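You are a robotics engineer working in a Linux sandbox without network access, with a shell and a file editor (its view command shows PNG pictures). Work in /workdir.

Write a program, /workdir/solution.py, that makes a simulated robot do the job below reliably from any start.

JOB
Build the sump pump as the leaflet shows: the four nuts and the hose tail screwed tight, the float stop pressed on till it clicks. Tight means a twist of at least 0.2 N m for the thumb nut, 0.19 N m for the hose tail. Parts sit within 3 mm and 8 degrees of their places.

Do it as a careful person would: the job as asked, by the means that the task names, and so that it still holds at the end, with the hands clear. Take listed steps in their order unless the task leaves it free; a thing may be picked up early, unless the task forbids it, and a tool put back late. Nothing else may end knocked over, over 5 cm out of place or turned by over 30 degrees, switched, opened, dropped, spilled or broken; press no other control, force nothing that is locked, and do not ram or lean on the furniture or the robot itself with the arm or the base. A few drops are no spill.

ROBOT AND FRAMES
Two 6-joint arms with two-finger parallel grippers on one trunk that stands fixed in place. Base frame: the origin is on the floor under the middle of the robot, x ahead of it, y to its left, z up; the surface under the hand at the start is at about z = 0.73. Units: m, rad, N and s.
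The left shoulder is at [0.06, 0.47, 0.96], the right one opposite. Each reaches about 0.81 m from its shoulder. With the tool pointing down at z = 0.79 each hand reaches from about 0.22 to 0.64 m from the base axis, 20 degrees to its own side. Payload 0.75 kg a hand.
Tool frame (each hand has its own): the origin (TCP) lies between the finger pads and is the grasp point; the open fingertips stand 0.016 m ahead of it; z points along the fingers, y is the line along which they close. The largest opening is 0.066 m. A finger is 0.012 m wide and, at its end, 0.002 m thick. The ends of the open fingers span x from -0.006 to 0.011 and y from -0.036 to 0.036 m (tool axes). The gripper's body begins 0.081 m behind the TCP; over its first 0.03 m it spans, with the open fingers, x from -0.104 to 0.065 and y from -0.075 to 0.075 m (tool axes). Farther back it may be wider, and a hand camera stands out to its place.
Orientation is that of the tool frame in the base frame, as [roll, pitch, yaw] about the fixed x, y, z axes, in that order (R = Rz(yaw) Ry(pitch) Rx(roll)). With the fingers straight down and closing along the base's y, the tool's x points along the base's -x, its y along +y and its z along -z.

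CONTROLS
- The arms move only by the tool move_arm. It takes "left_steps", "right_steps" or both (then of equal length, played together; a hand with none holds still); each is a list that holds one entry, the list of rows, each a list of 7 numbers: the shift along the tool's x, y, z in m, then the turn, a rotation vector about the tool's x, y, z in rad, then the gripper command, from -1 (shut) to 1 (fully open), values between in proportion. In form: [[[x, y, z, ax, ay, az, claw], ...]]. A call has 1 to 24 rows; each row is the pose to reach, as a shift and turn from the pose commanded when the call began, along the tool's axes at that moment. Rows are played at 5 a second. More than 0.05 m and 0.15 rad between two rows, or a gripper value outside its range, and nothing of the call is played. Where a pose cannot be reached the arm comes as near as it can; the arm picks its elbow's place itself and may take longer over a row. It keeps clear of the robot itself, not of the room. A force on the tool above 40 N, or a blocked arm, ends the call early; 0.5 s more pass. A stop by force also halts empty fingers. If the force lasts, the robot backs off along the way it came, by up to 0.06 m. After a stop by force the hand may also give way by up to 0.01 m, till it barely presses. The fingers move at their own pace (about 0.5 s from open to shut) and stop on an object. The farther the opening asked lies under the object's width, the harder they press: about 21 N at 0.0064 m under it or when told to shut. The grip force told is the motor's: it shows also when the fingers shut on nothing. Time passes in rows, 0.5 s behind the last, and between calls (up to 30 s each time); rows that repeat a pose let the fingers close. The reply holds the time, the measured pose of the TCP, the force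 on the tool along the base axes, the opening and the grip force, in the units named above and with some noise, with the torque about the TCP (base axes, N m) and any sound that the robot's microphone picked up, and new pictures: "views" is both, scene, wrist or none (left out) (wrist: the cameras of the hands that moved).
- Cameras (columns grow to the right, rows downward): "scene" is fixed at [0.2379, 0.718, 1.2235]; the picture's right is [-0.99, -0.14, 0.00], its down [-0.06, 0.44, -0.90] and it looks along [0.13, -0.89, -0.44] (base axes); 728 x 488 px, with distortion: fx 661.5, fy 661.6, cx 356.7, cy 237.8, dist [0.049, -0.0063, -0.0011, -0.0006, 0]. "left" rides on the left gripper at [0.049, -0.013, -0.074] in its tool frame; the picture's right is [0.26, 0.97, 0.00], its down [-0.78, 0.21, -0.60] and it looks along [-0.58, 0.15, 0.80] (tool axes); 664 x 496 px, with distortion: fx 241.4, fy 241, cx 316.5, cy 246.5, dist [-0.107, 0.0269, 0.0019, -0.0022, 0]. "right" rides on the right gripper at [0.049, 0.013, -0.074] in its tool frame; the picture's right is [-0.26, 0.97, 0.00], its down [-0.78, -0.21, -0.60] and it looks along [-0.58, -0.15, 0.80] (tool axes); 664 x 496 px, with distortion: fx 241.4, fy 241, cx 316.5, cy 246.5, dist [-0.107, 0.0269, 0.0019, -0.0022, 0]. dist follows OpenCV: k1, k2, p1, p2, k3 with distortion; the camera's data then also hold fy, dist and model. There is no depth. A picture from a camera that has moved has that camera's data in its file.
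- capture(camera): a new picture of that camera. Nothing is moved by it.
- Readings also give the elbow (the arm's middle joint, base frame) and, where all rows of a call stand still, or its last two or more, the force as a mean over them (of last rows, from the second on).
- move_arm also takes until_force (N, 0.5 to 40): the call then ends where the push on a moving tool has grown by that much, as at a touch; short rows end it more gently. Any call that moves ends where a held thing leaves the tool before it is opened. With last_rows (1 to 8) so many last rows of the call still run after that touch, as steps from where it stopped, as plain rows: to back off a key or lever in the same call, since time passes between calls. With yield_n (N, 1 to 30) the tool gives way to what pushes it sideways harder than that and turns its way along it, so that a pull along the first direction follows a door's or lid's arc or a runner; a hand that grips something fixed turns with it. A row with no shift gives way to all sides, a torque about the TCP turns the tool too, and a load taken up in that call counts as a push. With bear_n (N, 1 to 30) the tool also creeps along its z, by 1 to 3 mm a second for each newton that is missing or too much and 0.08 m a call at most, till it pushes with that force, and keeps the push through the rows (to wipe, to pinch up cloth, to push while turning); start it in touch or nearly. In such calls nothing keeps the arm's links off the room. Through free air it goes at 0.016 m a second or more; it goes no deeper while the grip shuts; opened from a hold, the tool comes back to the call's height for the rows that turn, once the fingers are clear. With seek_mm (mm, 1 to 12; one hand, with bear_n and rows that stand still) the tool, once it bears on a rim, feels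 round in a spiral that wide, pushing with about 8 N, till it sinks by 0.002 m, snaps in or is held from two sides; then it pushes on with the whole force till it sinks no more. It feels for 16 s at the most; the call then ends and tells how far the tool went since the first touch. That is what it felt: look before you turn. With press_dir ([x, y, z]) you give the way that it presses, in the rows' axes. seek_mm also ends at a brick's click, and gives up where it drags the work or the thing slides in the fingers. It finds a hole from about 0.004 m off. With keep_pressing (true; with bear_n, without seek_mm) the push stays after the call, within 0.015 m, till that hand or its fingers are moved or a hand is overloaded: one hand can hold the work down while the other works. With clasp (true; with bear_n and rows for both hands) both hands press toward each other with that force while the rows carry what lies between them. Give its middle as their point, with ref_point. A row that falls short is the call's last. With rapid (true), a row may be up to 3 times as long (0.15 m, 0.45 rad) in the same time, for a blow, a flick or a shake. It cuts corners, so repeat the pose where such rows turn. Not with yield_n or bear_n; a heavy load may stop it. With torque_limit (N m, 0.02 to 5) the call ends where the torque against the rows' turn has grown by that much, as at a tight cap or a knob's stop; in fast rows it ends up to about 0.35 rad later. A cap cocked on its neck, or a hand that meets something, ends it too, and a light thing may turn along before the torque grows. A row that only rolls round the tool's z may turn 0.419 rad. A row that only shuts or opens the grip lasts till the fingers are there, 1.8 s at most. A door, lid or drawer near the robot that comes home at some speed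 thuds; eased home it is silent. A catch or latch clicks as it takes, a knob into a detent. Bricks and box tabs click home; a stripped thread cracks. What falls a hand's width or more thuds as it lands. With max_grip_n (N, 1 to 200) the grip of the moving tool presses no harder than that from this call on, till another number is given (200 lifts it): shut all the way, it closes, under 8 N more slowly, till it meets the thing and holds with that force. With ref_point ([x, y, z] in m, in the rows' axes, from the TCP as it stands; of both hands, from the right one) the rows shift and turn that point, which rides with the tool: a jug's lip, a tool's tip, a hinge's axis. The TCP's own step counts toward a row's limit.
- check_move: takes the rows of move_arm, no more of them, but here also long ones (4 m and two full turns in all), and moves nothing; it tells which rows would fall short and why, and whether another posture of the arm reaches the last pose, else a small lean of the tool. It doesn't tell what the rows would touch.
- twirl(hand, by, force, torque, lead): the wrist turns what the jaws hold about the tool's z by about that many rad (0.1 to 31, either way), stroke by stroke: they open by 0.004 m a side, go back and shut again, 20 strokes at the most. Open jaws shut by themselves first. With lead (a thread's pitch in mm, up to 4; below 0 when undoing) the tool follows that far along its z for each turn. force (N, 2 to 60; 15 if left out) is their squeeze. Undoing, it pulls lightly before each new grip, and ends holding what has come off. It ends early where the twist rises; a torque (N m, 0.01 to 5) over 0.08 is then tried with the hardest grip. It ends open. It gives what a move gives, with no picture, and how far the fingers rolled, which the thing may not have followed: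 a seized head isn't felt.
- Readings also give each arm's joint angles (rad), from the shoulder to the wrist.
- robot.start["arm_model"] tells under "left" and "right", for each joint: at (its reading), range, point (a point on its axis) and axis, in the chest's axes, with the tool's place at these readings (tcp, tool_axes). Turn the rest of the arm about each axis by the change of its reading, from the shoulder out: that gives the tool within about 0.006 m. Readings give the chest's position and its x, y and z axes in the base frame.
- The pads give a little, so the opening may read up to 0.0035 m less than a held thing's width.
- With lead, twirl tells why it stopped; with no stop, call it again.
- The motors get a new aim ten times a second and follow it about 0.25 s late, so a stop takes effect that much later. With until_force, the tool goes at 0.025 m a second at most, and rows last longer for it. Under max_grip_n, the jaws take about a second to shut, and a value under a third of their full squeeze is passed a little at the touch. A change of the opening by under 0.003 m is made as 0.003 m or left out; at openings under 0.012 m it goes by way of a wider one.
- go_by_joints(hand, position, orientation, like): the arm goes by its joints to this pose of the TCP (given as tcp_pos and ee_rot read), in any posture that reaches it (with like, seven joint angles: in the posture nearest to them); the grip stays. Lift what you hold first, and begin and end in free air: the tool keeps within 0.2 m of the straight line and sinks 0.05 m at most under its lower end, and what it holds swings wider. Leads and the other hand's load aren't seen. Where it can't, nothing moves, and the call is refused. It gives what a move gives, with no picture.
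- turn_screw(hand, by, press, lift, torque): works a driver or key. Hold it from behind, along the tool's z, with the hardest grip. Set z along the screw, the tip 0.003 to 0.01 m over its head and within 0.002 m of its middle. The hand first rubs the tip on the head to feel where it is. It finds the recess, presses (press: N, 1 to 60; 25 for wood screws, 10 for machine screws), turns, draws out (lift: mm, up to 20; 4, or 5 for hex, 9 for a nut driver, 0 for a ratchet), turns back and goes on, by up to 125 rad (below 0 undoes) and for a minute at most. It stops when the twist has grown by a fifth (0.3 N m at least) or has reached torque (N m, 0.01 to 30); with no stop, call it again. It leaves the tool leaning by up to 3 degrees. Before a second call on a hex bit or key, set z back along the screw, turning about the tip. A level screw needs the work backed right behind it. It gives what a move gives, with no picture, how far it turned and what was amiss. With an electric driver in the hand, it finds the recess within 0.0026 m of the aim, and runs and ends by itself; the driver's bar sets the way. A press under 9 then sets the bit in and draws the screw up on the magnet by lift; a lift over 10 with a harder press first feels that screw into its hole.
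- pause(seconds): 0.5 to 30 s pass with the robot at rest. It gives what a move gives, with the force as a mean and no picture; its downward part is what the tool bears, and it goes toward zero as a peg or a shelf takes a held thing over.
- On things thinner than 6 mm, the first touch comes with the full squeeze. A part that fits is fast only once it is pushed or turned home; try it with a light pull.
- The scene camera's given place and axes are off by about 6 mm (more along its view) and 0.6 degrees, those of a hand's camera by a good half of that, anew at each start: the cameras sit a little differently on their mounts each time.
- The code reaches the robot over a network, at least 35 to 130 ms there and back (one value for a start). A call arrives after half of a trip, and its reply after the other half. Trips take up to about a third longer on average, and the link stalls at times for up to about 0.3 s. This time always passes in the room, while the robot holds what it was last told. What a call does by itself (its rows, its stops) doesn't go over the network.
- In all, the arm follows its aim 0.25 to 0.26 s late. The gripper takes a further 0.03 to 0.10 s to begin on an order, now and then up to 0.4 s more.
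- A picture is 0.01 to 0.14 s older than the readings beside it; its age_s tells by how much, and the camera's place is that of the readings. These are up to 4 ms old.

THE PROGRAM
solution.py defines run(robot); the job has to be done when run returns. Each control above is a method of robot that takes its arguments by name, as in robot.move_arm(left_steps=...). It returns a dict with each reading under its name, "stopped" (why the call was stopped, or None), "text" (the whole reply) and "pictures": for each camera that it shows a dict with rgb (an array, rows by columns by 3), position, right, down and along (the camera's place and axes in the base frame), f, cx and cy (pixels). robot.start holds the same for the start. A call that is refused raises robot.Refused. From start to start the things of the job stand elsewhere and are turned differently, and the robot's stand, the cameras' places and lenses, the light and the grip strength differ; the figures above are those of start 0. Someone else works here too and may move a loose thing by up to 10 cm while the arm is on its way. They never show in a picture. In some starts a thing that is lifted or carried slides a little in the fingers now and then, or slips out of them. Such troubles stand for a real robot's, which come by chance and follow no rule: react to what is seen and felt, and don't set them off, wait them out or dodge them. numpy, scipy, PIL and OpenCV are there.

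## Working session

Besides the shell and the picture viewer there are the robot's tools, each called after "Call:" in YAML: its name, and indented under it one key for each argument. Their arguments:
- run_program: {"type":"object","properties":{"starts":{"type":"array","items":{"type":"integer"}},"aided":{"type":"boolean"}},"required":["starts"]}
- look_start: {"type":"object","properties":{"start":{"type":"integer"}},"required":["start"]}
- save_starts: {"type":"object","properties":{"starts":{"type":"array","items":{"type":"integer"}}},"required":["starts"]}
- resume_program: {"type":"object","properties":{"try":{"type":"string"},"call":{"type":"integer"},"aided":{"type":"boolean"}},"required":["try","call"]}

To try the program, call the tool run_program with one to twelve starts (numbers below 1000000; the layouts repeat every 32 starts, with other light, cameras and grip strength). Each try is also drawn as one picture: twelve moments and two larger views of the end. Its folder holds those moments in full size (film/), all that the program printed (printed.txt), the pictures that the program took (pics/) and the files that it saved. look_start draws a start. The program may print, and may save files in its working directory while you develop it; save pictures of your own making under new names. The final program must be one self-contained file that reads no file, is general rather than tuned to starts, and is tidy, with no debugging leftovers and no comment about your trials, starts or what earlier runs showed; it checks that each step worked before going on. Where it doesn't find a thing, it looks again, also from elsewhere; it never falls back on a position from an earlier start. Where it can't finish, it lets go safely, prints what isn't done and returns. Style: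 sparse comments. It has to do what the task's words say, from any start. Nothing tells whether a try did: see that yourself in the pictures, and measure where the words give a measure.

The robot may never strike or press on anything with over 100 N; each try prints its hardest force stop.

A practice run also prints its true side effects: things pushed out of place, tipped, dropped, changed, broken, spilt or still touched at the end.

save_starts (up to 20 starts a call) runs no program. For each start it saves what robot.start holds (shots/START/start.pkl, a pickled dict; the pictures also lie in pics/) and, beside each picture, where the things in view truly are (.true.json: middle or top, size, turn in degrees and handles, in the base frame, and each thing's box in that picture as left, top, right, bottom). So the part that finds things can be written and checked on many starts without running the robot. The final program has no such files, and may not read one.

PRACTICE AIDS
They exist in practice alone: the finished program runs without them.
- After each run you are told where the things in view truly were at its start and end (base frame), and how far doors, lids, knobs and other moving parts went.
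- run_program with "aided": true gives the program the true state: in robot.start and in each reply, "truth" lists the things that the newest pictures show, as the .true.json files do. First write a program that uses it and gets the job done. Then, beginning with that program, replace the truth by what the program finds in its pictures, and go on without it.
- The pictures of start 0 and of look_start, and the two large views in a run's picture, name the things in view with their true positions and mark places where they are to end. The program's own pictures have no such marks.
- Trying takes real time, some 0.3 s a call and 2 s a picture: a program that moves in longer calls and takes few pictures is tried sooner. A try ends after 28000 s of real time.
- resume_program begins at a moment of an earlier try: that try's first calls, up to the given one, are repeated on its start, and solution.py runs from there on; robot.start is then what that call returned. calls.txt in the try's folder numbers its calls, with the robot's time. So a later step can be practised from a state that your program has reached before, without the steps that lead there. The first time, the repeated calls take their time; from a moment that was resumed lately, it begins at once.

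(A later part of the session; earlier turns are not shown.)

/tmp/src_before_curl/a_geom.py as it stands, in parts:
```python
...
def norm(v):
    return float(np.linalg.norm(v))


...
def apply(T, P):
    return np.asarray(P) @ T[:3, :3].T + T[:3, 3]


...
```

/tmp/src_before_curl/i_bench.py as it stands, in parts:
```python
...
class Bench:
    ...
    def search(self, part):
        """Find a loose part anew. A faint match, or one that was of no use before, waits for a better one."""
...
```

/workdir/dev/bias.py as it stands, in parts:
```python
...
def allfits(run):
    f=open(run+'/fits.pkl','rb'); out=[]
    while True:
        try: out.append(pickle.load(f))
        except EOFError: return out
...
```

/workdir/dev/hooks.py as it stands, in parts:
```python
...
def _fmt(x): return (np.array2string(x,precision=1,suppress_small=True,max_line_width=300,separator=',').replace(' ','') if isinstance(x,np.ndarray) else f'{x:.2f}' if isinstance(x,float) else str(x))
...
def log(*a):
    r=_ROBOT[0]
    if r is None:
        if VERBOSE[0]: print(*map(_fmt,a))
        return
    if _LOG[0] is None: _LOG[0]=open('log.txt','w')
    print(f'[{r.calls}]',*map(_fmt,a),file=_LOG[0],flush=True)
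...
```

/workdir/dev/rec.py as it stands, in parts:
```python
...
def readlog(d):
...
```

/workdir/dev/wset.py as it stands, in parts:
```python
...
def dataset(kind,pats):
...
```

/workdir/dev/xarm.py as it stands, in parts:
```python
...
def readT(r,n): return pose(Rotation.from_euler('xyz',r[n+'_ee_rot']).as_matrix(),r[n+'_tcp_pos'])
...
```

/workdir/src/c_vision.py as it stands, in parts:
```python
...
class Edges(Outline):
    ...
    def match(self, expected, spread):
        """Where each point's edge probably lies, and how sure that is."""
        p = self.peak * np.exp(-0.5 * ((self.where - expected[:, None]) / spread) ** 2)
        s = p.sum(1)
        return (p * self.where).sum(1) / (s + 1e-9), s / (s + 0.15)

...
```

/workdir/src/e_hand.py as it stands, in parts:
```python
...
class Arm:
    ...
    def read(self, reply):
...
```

```bash
cd /workdir; cat > dev/picks2.py <<'E'
import sys,re,glob,numpy as np
for R in sys.argv[1:]:
    rows=[];miss=0;n=0
    for run in sorted(glob.glob(f'/workdir/runs/{R}_start*')):
        try: L=[l.rstrip() for l in open(run+'/log.txt')]
        except Exception: continue
        for i,l in enumerate(L):
            m=re.match(r'\[(\d+)\]\s+grip (\S+) (17\.80?) (\S+)',l)
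            if not m: continue
            pre=[x for x in L[max(0,i-8):i] if 'see' in x and 'washer' in x]
            plan=[x for x in L[max(0,i-14):i] if 'PLAN' in x and 'washer' in x]
            if not pre or not plan: continue
            g=re.search(r'take (\S+) \S+ at \[(.*?)\] grasp (\S+)',plan[-1])
            if not g or not 749<float(g[2].split(',')[-1])<752.5: continue
            n+=1; ok=float(m[2])>15; miss+=not ok
            post=[x for x in L[i+1:i+3] if 'see' in x and 'washer' in x]
            e=lambda x: np.array(eval('['+re.search(r'err \[?([-\d., ]+)',x)[1].strip(', ')+']'))
            if ok and post:
                try: rows.append(np.r_[e(pre[-1])-e(post[0]),float(g[3])])
                except Exception as ex: pass
    rows=np.array(rows)
    print(R,'picks',n,'miss',miss,'pre-post mean',rows.mean(0).round(2),'sd',rows.std(0).round(2),'median',np.median(rows,0).round(2))
E
python3 dev/picks2.py 043 044 045 046; diff /tmp/src_before_curl/f_parts.py src/f_parts.py; diff /tmp/src_before_curl/c_vision.py src/c_vision.py; cat dev/geo.py; cat dev/wset.py
```

```text
043 picks 32 miss 0 pre-post mean [-0.15 -0.07  0.91 18.25] sd [ 0.67  0.56  0.66 13.02] median [ 0.  -0.1  0.9 24. ]
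044 picks 44 miss 0 pre-post mean [-1.800e-01 -1.000e-02  6.000e-01  1.759e+01] sd [ 0.82  0.55  0.82 11.51] median [-0.3  0.   0.5 24. ]
045 picks 41 miss 0 pre-post mean [-0.24 -0.09  0.7  20.46] sd [ 0.77  0.72  0.77 14.15] median [-0.3  0.   0.6 24. ]
046 picks 47 miss 12 pre-post mean [-0.21  0.29  1.47 19.45] sd [ 0.81  0.64  0.87 14.67] median [-0.2  0.4  1.5 24. ]
68c68
<         P, _, weight = self.shape.outline(eye, 0.006)
---
>         P, _, weight, _ = self.shape.outline(eye, 0.006)
113c113
< BUSH = Kind('thrust bush', YELLOW | GLARE, Shape().drum(8.4, 0, 9, 5.2, ends=(0.5, 1)), [grip(16.8, 3.5)], two_way=True)
---
> BUSH = Kind('thrust bush', YELLOW | GLARE, Shape().drum(8.22, 0, 9, 5.3, ends=(0.5, 1)), [grip(16.8, 3.5)], two_way=True)
127c127
< WASHER = Kind('stud washer', GREY, Shape().tube(8.9, 0, 2, 3.5).ring(8.9, 2).ring(3.55, 2).ring(8.9, 0, w=0.3),
---
> WASHER = Kind('stud washer', GREY, Shape().tube(8.8, 0, 2, 3.45).ring(8.8, 2).ring(3.5, 2, w=0.7).ring(8.8, 0, w=0.3),
129,130c129,130
< NUT = Kind('thumb nut', YELLOW | GLARE, Shape().drum(12.75, 4, 14, 3.2, ends=(0.7, 1)).drum(7, 0, 4, 3.2, ends=(1, 0)), [grip(25.5, 7)], number=4)
< VALVE = Kind('check valve', RED, Shape().tube(9.7, 0, 3).ring(9.7, 2.7).drum(4.8, 3, 33.8, ends=(0.3, 0.7)),
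---
> NUT = Kind('thumb nut', YELLOW | GLARE, Shape().drum(12.65, 4, 14, 3.2, ends=(0.7, 1)).drum(7, 0, 4, 3.2, ends=(1, 0)), [grip(25.5, 7)], number=4)
> VALVE = Kind('check valve', RED, Shape().tube(9.7, 0, 3).ring(10, 1.1).drum(4.85, 3, 33.9, ends=(0, 0.7)),
56a57,62
>     def bare(self):
>         """The same picture with nothing set aside for the hand."""
>         view = copy.copy(self)
>         view.free = np.full_like(self.free, 9)
>         return view
> 
107c113
<         P, tangent, weight = shape.outline(eye, spacing * norm(eye - shape.middle) / view.f[0])
---
>         P, tangent, weight, bend = shape.outline(eye, spacing * norm(eye - shape.middle) / view.f[0])
115c121,122
<         self.along = unit(np.einsum('nij,nj->ni', slope, tangent[ok]))
---
>         along = np.einsum('nij,nj->ni', slope, tangent[ok])
>         self.along = unit(along)
117a125,127
>         # Blur draws a curved edge toward its inner side.
>         curvature = (g * bend[ok]).sum(1) / ((along ** 2).sum(1) + 1e-9)
>         self.uv += self.normal * np.clip(2.5 * curvature, -1.3, 1.3)[:, None]
exec(open('/workdir/dev/xarm.py').read())
import sys
def load(name):
    D=pickle.load(open(f'/tmp/set_{name}.pkl','rb')); D=[d for d in D if norm((d['true']-d['w']['P'])[:3,3])<0.008]
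    for d in D: d['v']=unpack(d['run'],d['w']); d['v'].rgb=None
    return D
def bare(v):
    u=copy.copy(v); u.free=np.full_like(v.free,9); return u
def raycov(d,along,side=.001,ang=.04):
    T=d['true']; ray=unit(T[:3,3]-d['v'].T[:3,3])@T[:3,:3]; C=np.diag([side**2]*3+[ang**2,ang**2,1e-4]); C[:3,:3]+=np.outer(ray,ray)*(along**2-side**2); return C
def held(D,shape,mid,mask):
    shape.middle=mid; s=n=0
    for d in D:
        v=d['v'] if mask else bare(d['v']); ray=unit(apply(d['true'],mid)-v.T[:3,3]); T0=shift(ray*((d['true']-d['w']['P'])[:3,3]@ray))@d['w']['P']
        f=fit([v],shape,T0,raycov(d,.0001),(1.5,1,1)); s+=f.score; n+=1
    return s/n
def ev(D,shape,mid,mask,sig=0.003,spreads=(2.5,1.5,1,1)):
    shape.middle=mid; R=[]
    for d in D:
        v=d['v'] if mask else bare(d['v']); f=fit([v],shape,d['w']['P'],[sig]*3+[.04,.04,.02],spreads)
        e=apply(f.T,mid)-apply(d['true'],mid); ray=unit(apply(d['true'],mid)-v.T[:3,3]); el=np.arcsin(-ray[2])/DEG
        R.append((el,e@ray*1e3,f.score,norm((f.T-d['true'])[:2,3])*1e3))
    R=np.array(R); s=''
    for a,b in((-10,22),(22,45),(45,65),(65,91)):
        k=(R[:,0]>=a)&(R[:,0]<b)
        if k.sum(): s+=' | n%d %+.1f sd %.1f max %.1f'%(k.sum(),R[k,1].mean(),R[k,1].std(),abs(R[k,1]).max())
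    return s+' score %.3f xy %.2f'%(R[:,2].mean(),np.sqrt((R[:,3]**2).mean()))
def descend(D,make,g,mid,mask,steps=(.3,.15,.08)):
    best=held(D,make(**g),mid,mask)
    for st in steps:
        for k in g:
            for sgn in (1,-1):
                moved_=False
                while True:
                    h={**g,k:round(g[k]+sgn*st,3)}; s=held(D,make(**h),mid,mask)
                    if s<=best: break
                    best,g,moved_=s,h,True
                if moved_: break
        print(st,round(best,4),g,flush=True)
    return g
exec(open('/workdir/dev/bias.py').read().split("if __name__")[0])
def dataset(kind,pats):
  out=[]
  for run,c,w,ft,truth,end,nw in rows(kind.name,pats):
    lo,hi=kind.shape.bounds(); m=apply(w['P'],(lo+hi)/2)
    tw=[t for t in truth if t['name']==kind.name]; tf=[t for t in truth if t['name']=='pump foot']
    if not tw or not tf: continue
    tw=min(tw,key=lambda t:norm(m-t['centre'])); tf=tf[0]
    lo2,hi2=FOOT.shape.bounds(); TF=pose(rot(Z*tf['yaw']*DEG),tf['centre'])@shift(-(lo2+hi2)/2)
    mt=apply(ft['P']@inv(TF),np.array(tw['centre']))
    out.append(dict(run=run,c=c,w=w,true=shift(mt-m)@w['P'],tw=tw,left=end[1],nw=nw))
  return out
if __name__=='__main__':
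  for name in sys.argv[1:]:
    D=dataset(KINDS[name],['045','044','043']); pickle.dump(D,open(f'/tmp/set_{name.split()[-1]}.pkl','wb')); print(name,len(D),D[0]['tw'])
```

```bash
cd /workdir; cat src/i_bench.py; cat dev/fits.py
```

```text
# ---------------------------------------------------------------- the bench

ROOM = (Shape().block((450, 0), (400, 900), 0, TABLE / MM).block((0, 0), (190, 900), 0, 835)
        .tube(90, 0, 1000, at=(60, 470)).tube(90, 0, 1000, at=(60, -470)), np.eye(4))
PLANK = Shape().block((0, 0), BOARD_HALF / MM + 2, -12, 0)
LEAFLET = Shape().block((100, 0), (100, 250), -50, 320)
COVER = Shape().block((0, 0), (300, 700), -70, 48)
CRUISE = BOARD + 0.064
AROUND = 0.1 * np.array([X, Y, -X, -Y])
SEEN, LIKELY = 0.45, 0.54
PLAINEST_FIRST = CASING, MOTOR, FLOAT, SEAL, VALVE, STOP, NUT, IMPELLER, SCREEN, WASHER, TAIL, BUSH, SHAFT


def sigmas(side, height, lean, spin):
    return np.array([side, side, height, lean, lean, spin])


class Bench:
    """The two arms and what is known about the things in front of them."""

    def __init__(self, robot):
        self.arms = [Arm(robot, 'right'), Arm(robot, 'left')]
        self.board, self.surveyed = shift((0.46, -0.08, BOARD)), False
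        self.foot, self.foot_doubt, self.parts, self.racks, self.pump = None, None, [], [], []

    def bodies(self, *but):
        return [p.body for p in self.parts if not (p.arm or p.lost or p in but)]

    def loose(self):
        return [p for p in self.parts if p.place is None and not (p.arm or p.lost)]

    def things(self, *but):
        leaflet = self.board @ pose(rot(Y * 0.4), (BOARD_HALF[0] + 0.015, 0, TABLE - BOARD))
        return [ROOM, (PLANK, self.board), (LEAFLET, leaflet)] + self.racks + self.bodies(*but)

    def obstacles(self):
        """What a travelling hand keeps off: also a layer over the bench in which something may stand unseen."""
        return self.things() + [(COVER, lifted(self.board, 0 if self.surveyed else 0.06))]

    def park(self, arm):
        T = pose(DOWN, arm.shoulder + (0.27, 0, 0.02))
        if norm(arm.T[:3, 3] - T[:3, 3]) > 0.03:
            arm.travel(T, self.obstacles())

    def visit(self, arm, T, opening=None):
        """Bring a hand to a pose, with the other arm out of its way."""
        self.park(self.arms[arm is self.arms[0]])
        arm.travel(T, self.obstacles(), opening)

    def nearest(self, point):
        return min(self.arms, key=lambda arm: norm(point - arm.shoulder))

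    def look(self, point, distance, along=-Z, arm=None, **options):
        """A list with a picture of a point from about this direction; empty where the arm cannot get there."""
        arm = arm or self.nearest(point)
        T = arm.viewpoint(point, self.obstacles(), distance, along, **options)
        if T is None:
            return []
        self.visit(arm, T, None if arm.load else OPEN)
        return [arm.picture()]

    def calibrate(self):
        """Look at the foot from several sides with each arm: that shows the arms' errors, and the board."""
        views, sights = [], []

        def own():
            return [view for view, _, _ in sights if view.arm is arm]

        def sight(view):
            views.append(view)
            if arm.fingers < 0.92:
                arm.find_fingers(view)
            refresh(view)
            starts = [self.foot.T] if own() else [T for _, T in foot_guesses(view)]
            best = max((fit([view], FOOT.shape, T, [0.02] * 3 + [0.06] * 3, (8, 6, 4, 2, 1, 1)) for T in starts),
                       key=lambda f: f.score)
            log('foot', arm.name, best.score, best.count)  #D
            if best.score > 0.55 and best.count > 170:
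                if self.foot is None:
                    self.foot = Part(FOOT, best.T)
                    self.foot.place, self.parts = np.eye(4), [self.foot]
                sights.append((view, inv(view.T) @ best.T, best.cov))
                self.foot.T = calibrate(self.arms, self.foot.T, sights)

        for arm in self.arms:
            for spot in (None, (0.42, -0.08), (0.42, 0.04), (0.42, -0.22), (0.32, -0.08), (0.52, -0.08), (0.42, 0.2)):
                for view in self.look(np.array([*spot, PLATE]), 0.3, arm=arm) if spot else [arm.picture()]:
                    sight(view)
                if own():
                    break
            else:
                raise Trouble(f'the {arm.name} camera does not find the pump foot')
            out = unit((self.foot.middle - arm.shoulder) * (1, 1, 0))
            side = np.cross(Z, out)
            for k, (distance, spin, lean) in enumerate((
                    (0.24, 0, 0.5 * out), (0.24, 90, 0.5 * side), (0.24, 150, 0 * out), (0.24, -90, 0.4 * out),
                    (0.3, 150, 0.5 * out), (0.3, -60, out - 0.5 * side), (0.32, 60, out + 0.5 * side), (0.3, 0, out))):
                if k < 4 or len(own()) < 4:
                    for view in self.look(self.foot.T[:3, 3], distance, lean - Z, arm, spins=spin + np.array([0, -30, 30])):
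                        sight(view)
        for view in views:
            refresh(view)
        for arm in self.arms:
            arm.wood = wood_colour(own(), self.foot.T)
        self.board = Map(views).board()
        self.join(self.foot)

    def survey(self):
        points = [(x, y, 0) for k, y in enumerate((0.42, 0.21, 0, -0.21, -0.42))
                  for x in (-0.15, 0, 0.14)[::1 if k % 2 else -1]]
        return [view for point in apply(self.board, points) for view in self.look(point, 0.25)]

    def identify(self, views):
        """Find all parts in pictures of the whole bench: first those that are plain to see, then the others."""
        chart = Map(views)
        self.board, self.surveyed = chart.board(), True
        self.parts = [self.foot] + [Part(kind, self.foot.T) for kind in PLAINEST_FIRST for _ in range(kind.number)]
        for part in self.parts[1:]:
            part.lost = True
        for least, kind in itertools.product((LIKELY, SEEN - 0.07), PLAINEST_FIRST):
            lost = [part for part in self.parts if part.kind is kind and part.lost]
            matches = lost and find(views, chart, self.board, kind, len(lost), self.bodies(), bool(kind.rack))
            for part, found in zip(lost, matches):
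                if found.score > least:
                    self.adopt(part, found, views)

    def adopt(self, part, found, views):
        kind, point = part.kind, found.middle
        part.T, part.lost, part.shape = found.T, False, kind.racked if found.racked else kind.shape
        part.unsure = found.score < SURE - 0.1 * found.racked or found.T[2, 2] < 0.995
        part.unsure |= kind.round and not found.racked and beyond(self.board, point) > -kind.radius
        if found.racked:
            self.racks.append((kind.rack[1], found.T))
        if kind is MOTOR:
            options = [part.T @ pose(rot(Z * k * np.pi / 2)) for k in range(4)]
            proof = np.array([sum(label_proof(view, T, self.bodies(part)) for view in views) for T in options])
            second, first = np.argsort(proof)[2:]
            part.T, part.unsure = options[first], part.unsure or proof[first] - proof[second] < 15
            log('label', proof)  #D
        log('found', kind.name, found.score, point / MM, angle(found.T[:3, 2], Z) / DEG, part.unsure, truly(kind, part.T))  #D

    def inspect(self, part, point, guesses=()):
        """Look closely from several sides for a loose part near a point: its match, or None, and the pictures."""
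        kind = part.kind
        if kind is MOTOR:
            views = [v for a in range(4) for v in self.look(point, 0.2, rot(Z * a * np.pi / 2) @ guesses[0][:3, 1] - Z)]
        else:
            distance = 0.15 + kind.radius / 2 + kind.height / 2
            views = self.look(point, distance) + self.look(point, distance + 0.02, 0.6 * Y * np.sign(point[1]) - Z)
        ways = [(False, False)] + [(True, False, guesses)] * kind.round + [(False, True)] * (part.shape is kind.racked)
        matches = [match(views, kind, point, self.board, self.bodies(part), 0.012 + 0.2 * kind.height, *way)
                   for way in (ways if kind.round else [(False, False, guesses)]) if views]
        found = max(filter(None, matches), key=lambda m: m.gain + 5 * m.racked, default=None)
        log('inspect', kind.name, found and found.score)  #D
        return found, views

    def candidates(self, part):
        """Close looks at a loose part's last place, then at likely places round it and all over the bench."""
        kind, point, views, tried = part.kind, part.middle, [], []
        if not part.lost:
            yield self.inspect(part, point, [part.T])
        elif on_foot(point, self.bodies()):
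            fallen = landing(kind, resting(kind, part.T[:3, :3], point, PLATE), self.bodies())
            for T in (part.goal, fallen)[part.goal is None:]:
                yield self.inspect(part, apply(T, kind.shape.middle), [T, fallen])
        for stage in ([0 * X], AROUND, None):
            views += (self.survey() if stage is None else
                      [v for d in stage for v in self.look(point * (1, 1, 0) + Z * BOARD + d, 0.25)])
            chart = Map(views)
            matches = [m for racked in {False, part.shape is kind.racked}
                       for m in find(views, chart, self.board, kind, 1, self.bodies(part), racked, strayed=True)]
            for found in sorted(matches, key=lambda m: -m.score)[:2 + 2 * (stage is None)]:
                if found.score > (0.35 if stage is None else SEEN) and all(norm(found.middle - p) > 0.01 for p in tried):
                    tried.append(found.middle)
                    yield self.inspect(part, found.middle, [found.T])

    def search(self, part):
        """Find a loose part anew. A faint match, or one that was of no use before, waits for a better one."""
        best = (SEEN - 0.05, None, None)
        for found, views in self.candidates(part):
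            merit = found.score - 0.04 * sum(norm(found.middle - p) < 0.015 for p in part.sightings) if found else 0
            best = max(best, (merit, found, views), key=lambda b: b[0])
            if merit > LIKELY:
                break
        if best[1]:
            self.adopt(part, *best[1:])
            part.sightings.append(part.middle)
        part.lost, part.unsure = not best[1], False
        return not part.lost

    def review(self, point):
        """Look round a point, and search for the loose parts there that are not where they were."""
        views = [view for d in AROUND for view in self.look(point * (1, 1, 0) + Z * BOARD + d, 0.25)]
        for part in self.loose():
            if norm(part.middle - point) < 0.2:
                kind, others = part.kind, self.bodies(part)
                found = match(views, kind, part.middle, self.board, others, 0.008, False, part.shape is kind.racked, [part.T])
                log('review', kind.name, found and found.score, found and norm(found.middle - part.middle) / MM)  #D
                if not found or found.score < SEEN or norm(found.middle - part.middle) > 0.012:
                    self.search(part)

    def see(self, view, part, T, cov, reach=0.0, others=None, guesses=(), plane=(X, Y)):
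        """Fit a part near a pose that is known with this covariance; it is also sought within a reach of it."""
        kind = part.kind
        loads = [(arm.load.kind.shape, arm.T @ arm.load.held) for arm in self.arms if arm.load not in (None, part)]
        others = occluders([view], kind, apply(T, kind.shape.middle), (others or self.bodies(part)) + loads)
        starts = [T, *guesses]
        if reach:
            straight, *turned = (sweep([view], kind, part.shape, S, reach, others, plane) for S in starts)
            starts = [T] + [poses[0] for _, poses in [straight] + sorted(turned, key=lambda s: -s[0])[:4]]
        spreads = (4,) * int(kind.radius > 0.04) + (2.5, 1.5, 1, 1)
        fits = [fit([view], part.shape, S, cov, spreads, T, others) for S in starts]
        for f in fits:
            x = gap(T, f.T)
            f.score *= min(1, 0.6 + colour_share(view, kind, f.T, others))
            f.good, f.gain = f.score > SEEN, (f.count + 10) * (f.score - 0.3) - min(x @ np.linalg.solve(cov, x), 8)
        found = max(fits, key=lambda f: f.gain)
        shot(view, part, found, others)  #D
        log('  see', kind.name, found.score, int(found.count), 'col', colour_share(view, kind, found.T, others), gap(T, found.T)[:3] / MM, gap(T, found.T)[3:] / DEG, truly(kind, found.T))  #D
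        return found

    def join(self, part):
        """From now on this fitted part helps to locate the pump."""
        self.pump.append(part)
        self.foot.shape = Group([(p.kind.shape, p.place) for p in self.pump])

    def locate(self, view, fresh=False, guesses=()):
        """Bring the pump's pose up to date, as this hand sees it from here; False if the picture is not clear."""
        T = level(self.foot.T, PLATE) if fresh else self.foot.T
        cov = doubt(sigmas(0.005, 0.003, 0.012, 0.03)) if fresh else 3 * self.foot_doubt + doubt([0.0005] * 3 + [0.004] * 3)
        found = self.see(view, self.foot, T, cov, 0.012 * fresh, self.bodies(*self.pump) + [(SLAB, self.board)], guesses)
        if found.score < SEEN or found.count < 90:
            return False
        self.foot_doubt = found.cov
        for part in self.parts:
            if part.place is not None:
                part.T = found.T @ part.place
        return True

    def find_pump(self, arm):
        """Look for the pump from above, wherever it may have been moved."""
        for offset in (0 * X, 0.1 * Y, -0.1 * Y):
            for view in self.look(self.foot.middle + offset, 0.24, arm=arm):
                last = self.foot.T
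                for T in [last] + [T for _, T in foot_guesses(view)]:
                    self.foot.T = fit([view], self.foot.shape, T, sigmas(0.02, 0.005, 0.03, 0.06), (8, 6, 4)).T
                    if self.locate(view, fresh=True):
                        return
                self.foot.T = last
        raise Trouble('the pump was not found')
import sys,glob
sys.path.insert(0,'/workdir/dev')
from PIL import Image,ImageDraw
run=glob.glob(f'/workdir/runs/{sys.argv[1]}*')[0]; a,b=int(sys.argv[2]),int(sys.argv[3]); S=int(sys.argv[4]) if len(sys.argv)>4 else 220; pat=sys.argv[5] if len(sys.argv)>5 else ''
F=[f for f in sorted(glob.glob(run+'/fits/*')) if a<=int(f.split('/')[-1][:4])<=b and pat in f.split('/')[-1]][:30]; cols=min(len(F),1320//S)
m=Image.new('RGB',(S*cols,S*((len(F)+cols-1)//cols)))
for k,f in enumerate(F):
    i=Image.open(f); s=S/max(i.size); i=i.resize((int(i.width*s),int(i.height*s)),Image.LANCZOS); ImageDraw.Draw(i).text((2,2),f.split('/')[-1][:-4],fill=(0,255,255)); m.paste(i,(k%cols*S,k//cols*S))
m.save('/tmp/m.png')
```

```bash
cd /workdir; cat dev/bias.py; cat dev/rec.py; cat dev/xarm.py; python3 dev/fits.py 046_start129 400 441 260 washer
```

```text
exec(open('/workdir/dev/xarm.py').read())
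import sys,re
VERBOSE[0]=False
def allfits(run):
    f=open(run+'/fits.pkl','rb'); out=[]
    while True:
        try: out.append(pickle.load(f))
        except EOFError: return out
def rows(kindname,pats):
  for pat in pats:
    for run in sorted(glob.glob(f'/workdir/runs/{pat}*')):
        try: F=allfits(run); L=readlog(run)
        except Exception as e: continue
        txt=open(run+'/log.txt').read().split('\n')
        starts=[int(re.match(r'\[(\d+)\]',l)[1]) for l in txt if re.match(r'\[\d+\]\s+start ',l)]
        lefts=[(int(re.match(r'\[(\d+)\]',l)[1]),float(l.split()[2])) for l in txt if re.match(r'\[\d+\]\s+left ',l)]
        wig=[int(re.match(r'\[(\d+)\]',l)[1]) for l in txt if re.match(r'\[\d+\]\s+wiggle ',l)]
        for c in starts:
            prev=[f for f in F if f['call']<=c]; last=prev[-1]['call']; same=[f for f in prev if f['call']==last]
            w=[f for f in same if f['kind']==kindname]; ft=[f for f in same if f['kind']=='pump foot']
            if not w or not ft or same[0]['kind']!=kindname: continue
            w,ft=w[0],ft[-1]; truth=L[last][2].get('truth')
            if not truth: continue
            end=next((l for l in lefts if l[0]>=c),(c,np.nan))
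            yield run,c,w,ft,truth,end,sum(c<=k<=end[0] for k in wig)
if __name__=='__main__':
  kind=KINDS[sys.argv[1]]
  out=[]
  for run,c,w,ft,truth,end,nw in rows(kind.name,sys.argv[2:]):
    lo,hi=kind.shape.bounds(); m=apply(w['P'],(lo+hi)/2)
    tw=[t for t in truth if t['name']==kind.name]; tf=[t for t in truth if t['name']=='pump foot']
    if not tw or not tf: continue
    tw=min(tw,key=lambda t:norm(m-t['centre'])); tf=tf[0]
    lo,hi=FOOT.shape.bounds(); TF=pose(rot(Z*tf['yaw']*DEG),tf['centre'])@shift(-(lo+hi)/2)
    if abs(heading(TF[:3,0])-heading(ft['P'][:3,0]))%(2*np.pi)>1 and abs(heading(TF[:3,0])-heading(ft['P'][:3,0]))%(2*np.pi)<5: print('yaw?',tf['yaw'],heading(ft['P'][:3,0])/DEG); continue
    rel=(apply(inv(ft['P']),m)-apply(inv(TF),tw['centre']))   # believed minus true, foot frame
    rel=ft['P'][:3,:3]@rel
    tool=w['T']@inv(w['mount']); ray=unit(m-w['T'][:3,3]); lean=angle(tool[:3,2],-Z)/DEG
    side=unit(np.cross(ray,Z)); up=np.cross(side,ray); rt=rel@tool[:3,:3]
    hw=apply(inv(tool),m)
    print(run.split('/')[-1].replace('start',''),c,w['n'][0],'lean %2.0f'%lean,'el %2.0f'%(90-angle(ray,-w['P'][:3,2])/DEG),'rel',_fmt(rel*1e3),'ray/side/up',_fmt(np.array([rel@ray,rel@side,rel@up])*1e3),'held',_fmt(hw*1e3),'w',nw,'left %.1f'%end[1])
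import pickle
class Rec:
    """logs all calls; pictures are referenced by their number per camera"""
    def __init__(s,robot):
        s.robot=robot; s.Refused=robot.Refused; s.start=robot.start; s.n={}; s.f=open('log.pkl','wb'); s.calls=0; s.tag=None; s.truth=None; s.known={}; s.put('start',{},robot.start)
    def put(s,name,kw,r):
        d={k:v for k,v in r.items() if k!='pictures'}; d['pics']={}
        for c,p in (r.get('pictures') or {}).items():
            d['pics'][c]=s.n.get(c,0); p['number']=s.n.get(c,0); s.truth=r.get('truth'); s.n[c]=s.n.get(c,0)+1
        for t in r.get('truth') or []: s.known[t['name'],tuple(t['centre'])]=t
        pickle.dump((name,kw,d,s.tag),s.f); s.f.flush()
    def __getattr__(s,name):
        def f(**kw):
            r=getattr(s.robot,name)(**kw); s.calls+=1; s.put(name,kw,r); return r
        return f
def readlog(d):
    import glob
    L=[]; f=open(d+'/log.pkl','rb'); files={c:sorted(glob.glob(d+f'/pics/*_{c}.png'),key=lambda a:int(a.split('/')[-1].split('_')[0])) for c in('left','right','scene')}
    while True:
        try: L.append(pickle.load(f))
        except EOFError: break
        L[-1][2]['files']={c:files[c][k] for c,k in L[-1][2]['pics'].items() if k<len(files[c])}
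    return L
exec(open('/workdir/dev/lib.py').read())
from rec import *
SH={'left':np.array([.06,.47,.96]),'right':np.array([.06,-.47,.96])}
def readT(r,n): return pose(Rotation.from_euler('xyz',r[n+'_ee_rot']).as_matrix(),r[n+'_tcp_pos'])
def readq(r,n):
    q=np.array(r[n+'_joint angles'])[[0,1,3,4,5,6]]
    return q*([-1,1,1,-1,1,-1] if n=='left' else 1)
exec(open('/workdir/dev/hooks.py').read())
class FakeRobot:
    def __init__(s,start): s.start=start
def startviews(s):
    d=pickle.load(open(f'/workdir/shots/{s}/start.pkl','rb')); out=[]
    for n in SH:
        R=FakeRobot(d); R.capture=lambda camera:d; a=Arm(R,n); v=a.picture(); a.find_fingers(v); out.append(a.picture())
    return out
def packview(v):
    return dict(n=v.arm.name,number=v.number,T=v.T,reading=v.reading,width=v.width,mount=v.arm.mount,offsets=v.arm.offsets.copy())
def unpack(run,p):
    files=sorted(glob.glob(run+f"/pics/*_{p['n']}.png"),key=lambda a:int(a.split('/')[-1].split('_')[0]))
    path=files[p['number']]; v=View(loadpic(path),p['T']); v.path=path; v.width=p['width']; v.tool=p['T']@inv(p['mount'])
    v.free=finger_depth(v,v.tool,v.width); return v
def mosaic(views,z=.745,pitch=.001):
    xs=np.arange(.75,.18,-pitch); ys=np.arange(.48,-.72,-pitch); P=np.stack([*np.meshgrid(xs,ys,indexing='ij'),np.full((len(xs),len(ys)),z)],-1)
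    out=np.zeros(P.shape[:2]+(3,),np.uint8); best=np.full(P.shape[:2],9.); cnt=np.zeros(P.shape[:2])
    for v in views:
        uv=v.project(P).astype(np.float32); d=np.linalg.norm(P-v.T[:3,3],axis=-1); ok=v.shows(uv,10)&(apply(inv(v.T),P)[...,2]>0.03); c=d*d/(v.T[2,3]-z); m=ok&(c<best); best[m]=c[m]; out[m]=cv2.remap(v.rgb,uv,None,1)[m]; cnt+=ok&(c<.45)
    return out,best,cnt
```

View /tmp/m.png

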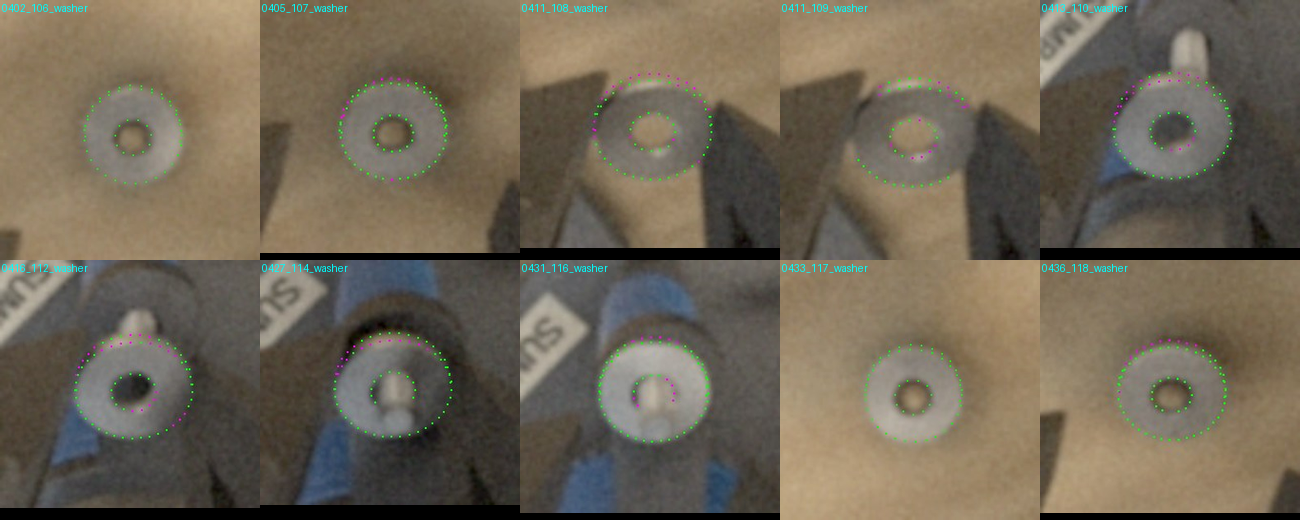

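```bash
cd /workdir; export OMP_NUM_THREADS=1 OPENBLAS_NUM_THREADS=1; cat dev/hooks.py | head -80; cat > dev/rackset.py <<'E'
exec(open('/workdir/dev/wset.py').read().split("if __name__")[0])
D=dataset(WASHER,['046','045','044','043']); out=[]; cache={}
for d in D:
    run=d['run']
    if norm((d['true']-d['w']['P'])[:3,3])>0.008: continue
    if run not in cache: cache={run:(allfits(run),readlog(run),open(run+'/log.txt').read().split('\n'))}
    F,L,txt=cache[run]
    grips=[int(re.match(r'\[(\d+)\]',l)[1]) for l in txt if re.match(r'\[\d+\]\s+grip ',l)]
    g=max(c for c in grips if c<d['c'])
    if any(o['run']==run and o['g']==g for o in out): continue
    pre=[f for f in F if f['call']<=g and f['kind']=='stud washer'][-2:]
    if not 0.745<pre[-1]['P'][2,3]<0.757: continue
    n=pre[-1]['n']; w=d['w']
    tool_ins=w['T']@inv(w['mount']); held=inv(tool_ins)@d['true']
    # tool at grasp, from the reading's change since the picture
    tool_pic=pre[-1]['T']@inv(pre[-1]['mount']); tool_g=tool_pic@inv(readT(L[pre[-1]['call']][2],n))@readT(L[g][2],n)
    out.append(dict(run=run,g=g,pre=pre,true=tool_g@held))
    print(run[-12:],g,_fmt((apply(pre[-1]['P'],Z*.001)-apply(tool_g@held,Z*.001))*1e3))
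pickle.dump(out,open('/tmp/set_rack.pkl','wb'))
E
python3 dev/rackset.py > /tmp/o.txt; awk '{print}' /tmp/o.txt | python3 -c "
import sys,re,numpy as np,collections
R=collections.defaultdict(list)
for l in sys.stdin:
    m=re.search(r'(04\d)_start.*\[(.*)\]',l)
    if m: R[m[1]].append(eval('['+m[2]+']'))
for k,v in R.items(): v=np.array(v); print(k,len(v),v.mean(0).round(2),v.std(0).round(2))
"; head -5 /tmp/o.txt
```

```text
import time as _time
_LOG=[None]; _T0=_time.time()
def _fmt(x): return (np.array2string(x,precision=1,suppress_small=True,max_line_width=300,separator=',').replace(' ','') if isinstance(x,np.ndarray) else f'{x:.2f}' if isinstance(x,float) else str(x))
_ROBOT=[None]
def log(*a):
    r=_ROBOT[0]
    if r is None:
        if VERBOSE[0]: print(*map(_fmt,a))
        return
    if _LOG[0] is None: _LOG[0]=open('log.txt','w')
    print(f'[{r.calls}]',*map(_fmt,a),file=_LOG[0],flush=True)
VERBOSE=[True]
def note(arm,reply):
    ex=[l for l in reply['text'].split('\n') if not l.startswith(('left_','right_','chest','t:','left joints','right joints','left:','right:','stops so far')) and l.strip()]
    if ex or reply['stopped']: log('   !!',arm.name,'; '.join(ex)[:230])
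def devrobot(robot):
    r=Rec(robot); _ROBOT[0]=r; return r
_SH=[0]
def shot(view,part,found,others=()):
    if _ROBOT[0] is None: return
    os.makedirs('fits',exist_ok=True); _SH[0]+=1
    with open('fits.pkl','ab') as f: pickle.dump(dict(call=_ROBOT[0].calls,kind=part.kind.name,P=found.T,score=found.score,**packview(view)),f)
    try: Image.fromarray(overlay(view,[(part.shape,found.T)],s=330,pad=25,others=others,gain=1.5)).save(f"fits/{_ROBOT[0].calls:04d}_{_SH[0]:03d}_{part.kind.name.split()[-1]}.jpg",quality=88)
    except Exception as e: log('shot failed',e)
def show(part,m):
    def st(s): return '-' if s is None else f"{s.arm.name} {s.cost:.1f} at {_fmt(s.T[:3,3]*1e3)} grasp {angle((inv(s.T)@s.tool)[:3,2],-Z)/DEG:.0f} lean {angle(s.tool[:3,2],-Z)/DEG:.0f} w {s.width*1e3:.0f}"
    log('PLAN',part.kind.name,None if m is None else f"{m.cost:.1f} {'direct' if m.direct else 'relay'} take {st(m.take)} put {st(m.put)}")
KINDS={k.name:k for k in list(globals().values()) if isinstance(k,Kind)}
_SHARED={**{'S'+n:k.shape for n,k in KINDS.items()},**{'R'+n:k.racked for n,k in KINDS.items() if k.rack},**{'K'+n:k for n,k in KINDS.items()}}
_IDS={id(v):k for k,v in _SHARED.items()}
class _P(pickle.Pickler):
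    def persistent_id(s,o):
        if id(o) in _IDS: return _IDS[id(o)]
        if isinstance(o,Rec): return 'robot'
        if isinstance(o,View): return 'view'
        if isinstance(o,type) and o.__name__ in globals() and globals()[o.__name__] is o and o.__module__ not in('builtins',) and not o.__module__.startswith(('numpy','scipy')): return 'C'+o.__name__
def checkpoint(b,tag):
    r=_ROBOT[0]
    if r is None: return
    log('checkpoint',tag,'call',r.calls,'t',b.arms[0].reply['t'] if b.arms[0].reply['t']>b.arms[1].reply['t'] else b.arms[1].reply['t'],'real',int(_time.time()-_T0),'cpu',int(_time.process_time()))
    st={k:v for k,v in b.__dict__.items() if k!='troubles'}
    with open(f'ck_{tag}.pkl','wb') as f: _P(f).dump((r.calls,st))
    pickle.dump(TRUTH,open('truth.pkl','wb'))
def thaw(path,r=None,cls=None):
    class U(pickle.Unpickler):
        def persistent_load(s,p): return r if p=='robot' else None if p=='view' else _SHARED[p] if p in _SHARED else globals()[p[1:]]
    calls,st=U(open(path,'rb')).load(); cls=cls or Fitter; b=cls.__new__(cls); b.__dict__.update(st); b.troubles=(Trouble,)
    if r: r.calls=calls; b.troubles=(Trouble,r.Refused)
    return b
def restore(robot,path): return thaw(path,devrobot(robot))
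TRUTH=[]
def truly(kind,T):
    r=_ROBOT[0]
    if r is None or not r.truth: return ''
    lo,hi=kind.shape.bounds(); m=apply(T,(lo+hi)/2); c=[t for t in (r.truth if kind is None else r.known.values()) if t['name']==('stop' if kind is STOP and t['name']=='stop' else kind.name)]
    c=[t for t in r.truth if t['name'] in (kind.name,'stop'*(kind is STOP))] or c
    if not c: return ''
    t=min(c,key=lambda t:norm(m-t['centre'])); d=(m-t['centre'])*1e3
    return f"| err {d[0]:.1f},{d[1]:.1f},{d[2]:.1f} tilt {angle(T[:3,2],Z)/DEG:.1f}/{t['tilt']}"+('' if kind.round else f" yaw {heading(T[:3,0])/DEG:.0f}/{t['yaw']}")
PROBE=[()]
def probe(arm,q,half,opening,tight):
    for lim in PROBE[0] if tight else ():
        arm.clasp(opening); arm.play([q+np.r_[np.zeros(5),-half]],touching=True,rapid=True); arm.clasp(0)
        try: arm.play([q+np.r_[np.zeros(5),r] for r in np.linspace(-half,half,7)[1:]],touching=True,torque_limit=lim); hit=False
        except Trouble as e: hit=True
        log('PROBE',lim,hit,-arm.moment@arm.T[:3,2],'grip',arm.reply[arm.name+'_grip_force'],'roll',(arm.q[5]-q[5]+half)/DEG)
        if not hit: breakTraceback (most recent call last):
  File "/workdir/dev/rackset.py", line 1, in <module>
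    exec(open('/workdir/dev/wset.py').read().split("if __name__")[0])
    ~~~~^^^^^^^^^^^^^^^^^^^^^^^^^^^^^^^^^^^^^^^^^^^^^^^^^^^^^^^^^^^^^
  File "<string>", line 1
    exec(open('/workdir/dev/bias.py').read().split("
                                                   ^
SyntaxError: unterminated string literal (detected at line 1)
```

```bash
cd /workdir; export OMP_NUM_THREADS=1 OPENBLAS_NUM_THREADS=1; sed -i '1s/.*/exec(open("\/workdir\/dev\/wset.py").read().rsplit("if __name__",1)[0])/' dev/rackset.py
time python3 dev/rackset.py > /tmp/o.txt; awk '{print}' /tmp/o.txt | python3 -c "
import sys,re,numpy as np,collections
R=collections.defaultdict(list)
for l in sys.stdin:
    m=re.search(r'(\d)_start.*\[(.*)\]',l)
    if m: R[m[1]].append(eval('['+m[2]+']'))
for k,v in R.items(): v=np.array(v); print(k,len(v),v.mean(0).round(2),v.std(0).round(2))
"; head -5 /tmp/o.txt
```

```text
Traceback (most recent call last):
  File "/workdir/dev/rackset.py", line 16, in <module>
    tool_pic=pre[-1]['T']@inv(pre[-1]['mount']); tool_g=tool_pic@inv(readT(L[pre[-1]['call']][2],n))@readT(L[g][2],n)
                                                                     ~~~~~^^^^^^^^^^^^^^^^^^^^^^^^^
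  File "<string>", line 4, in readT
KeyError: 'right_ee_rot'

real	0m8.661s
user	0m7.474s
sys	0m0.343s
```

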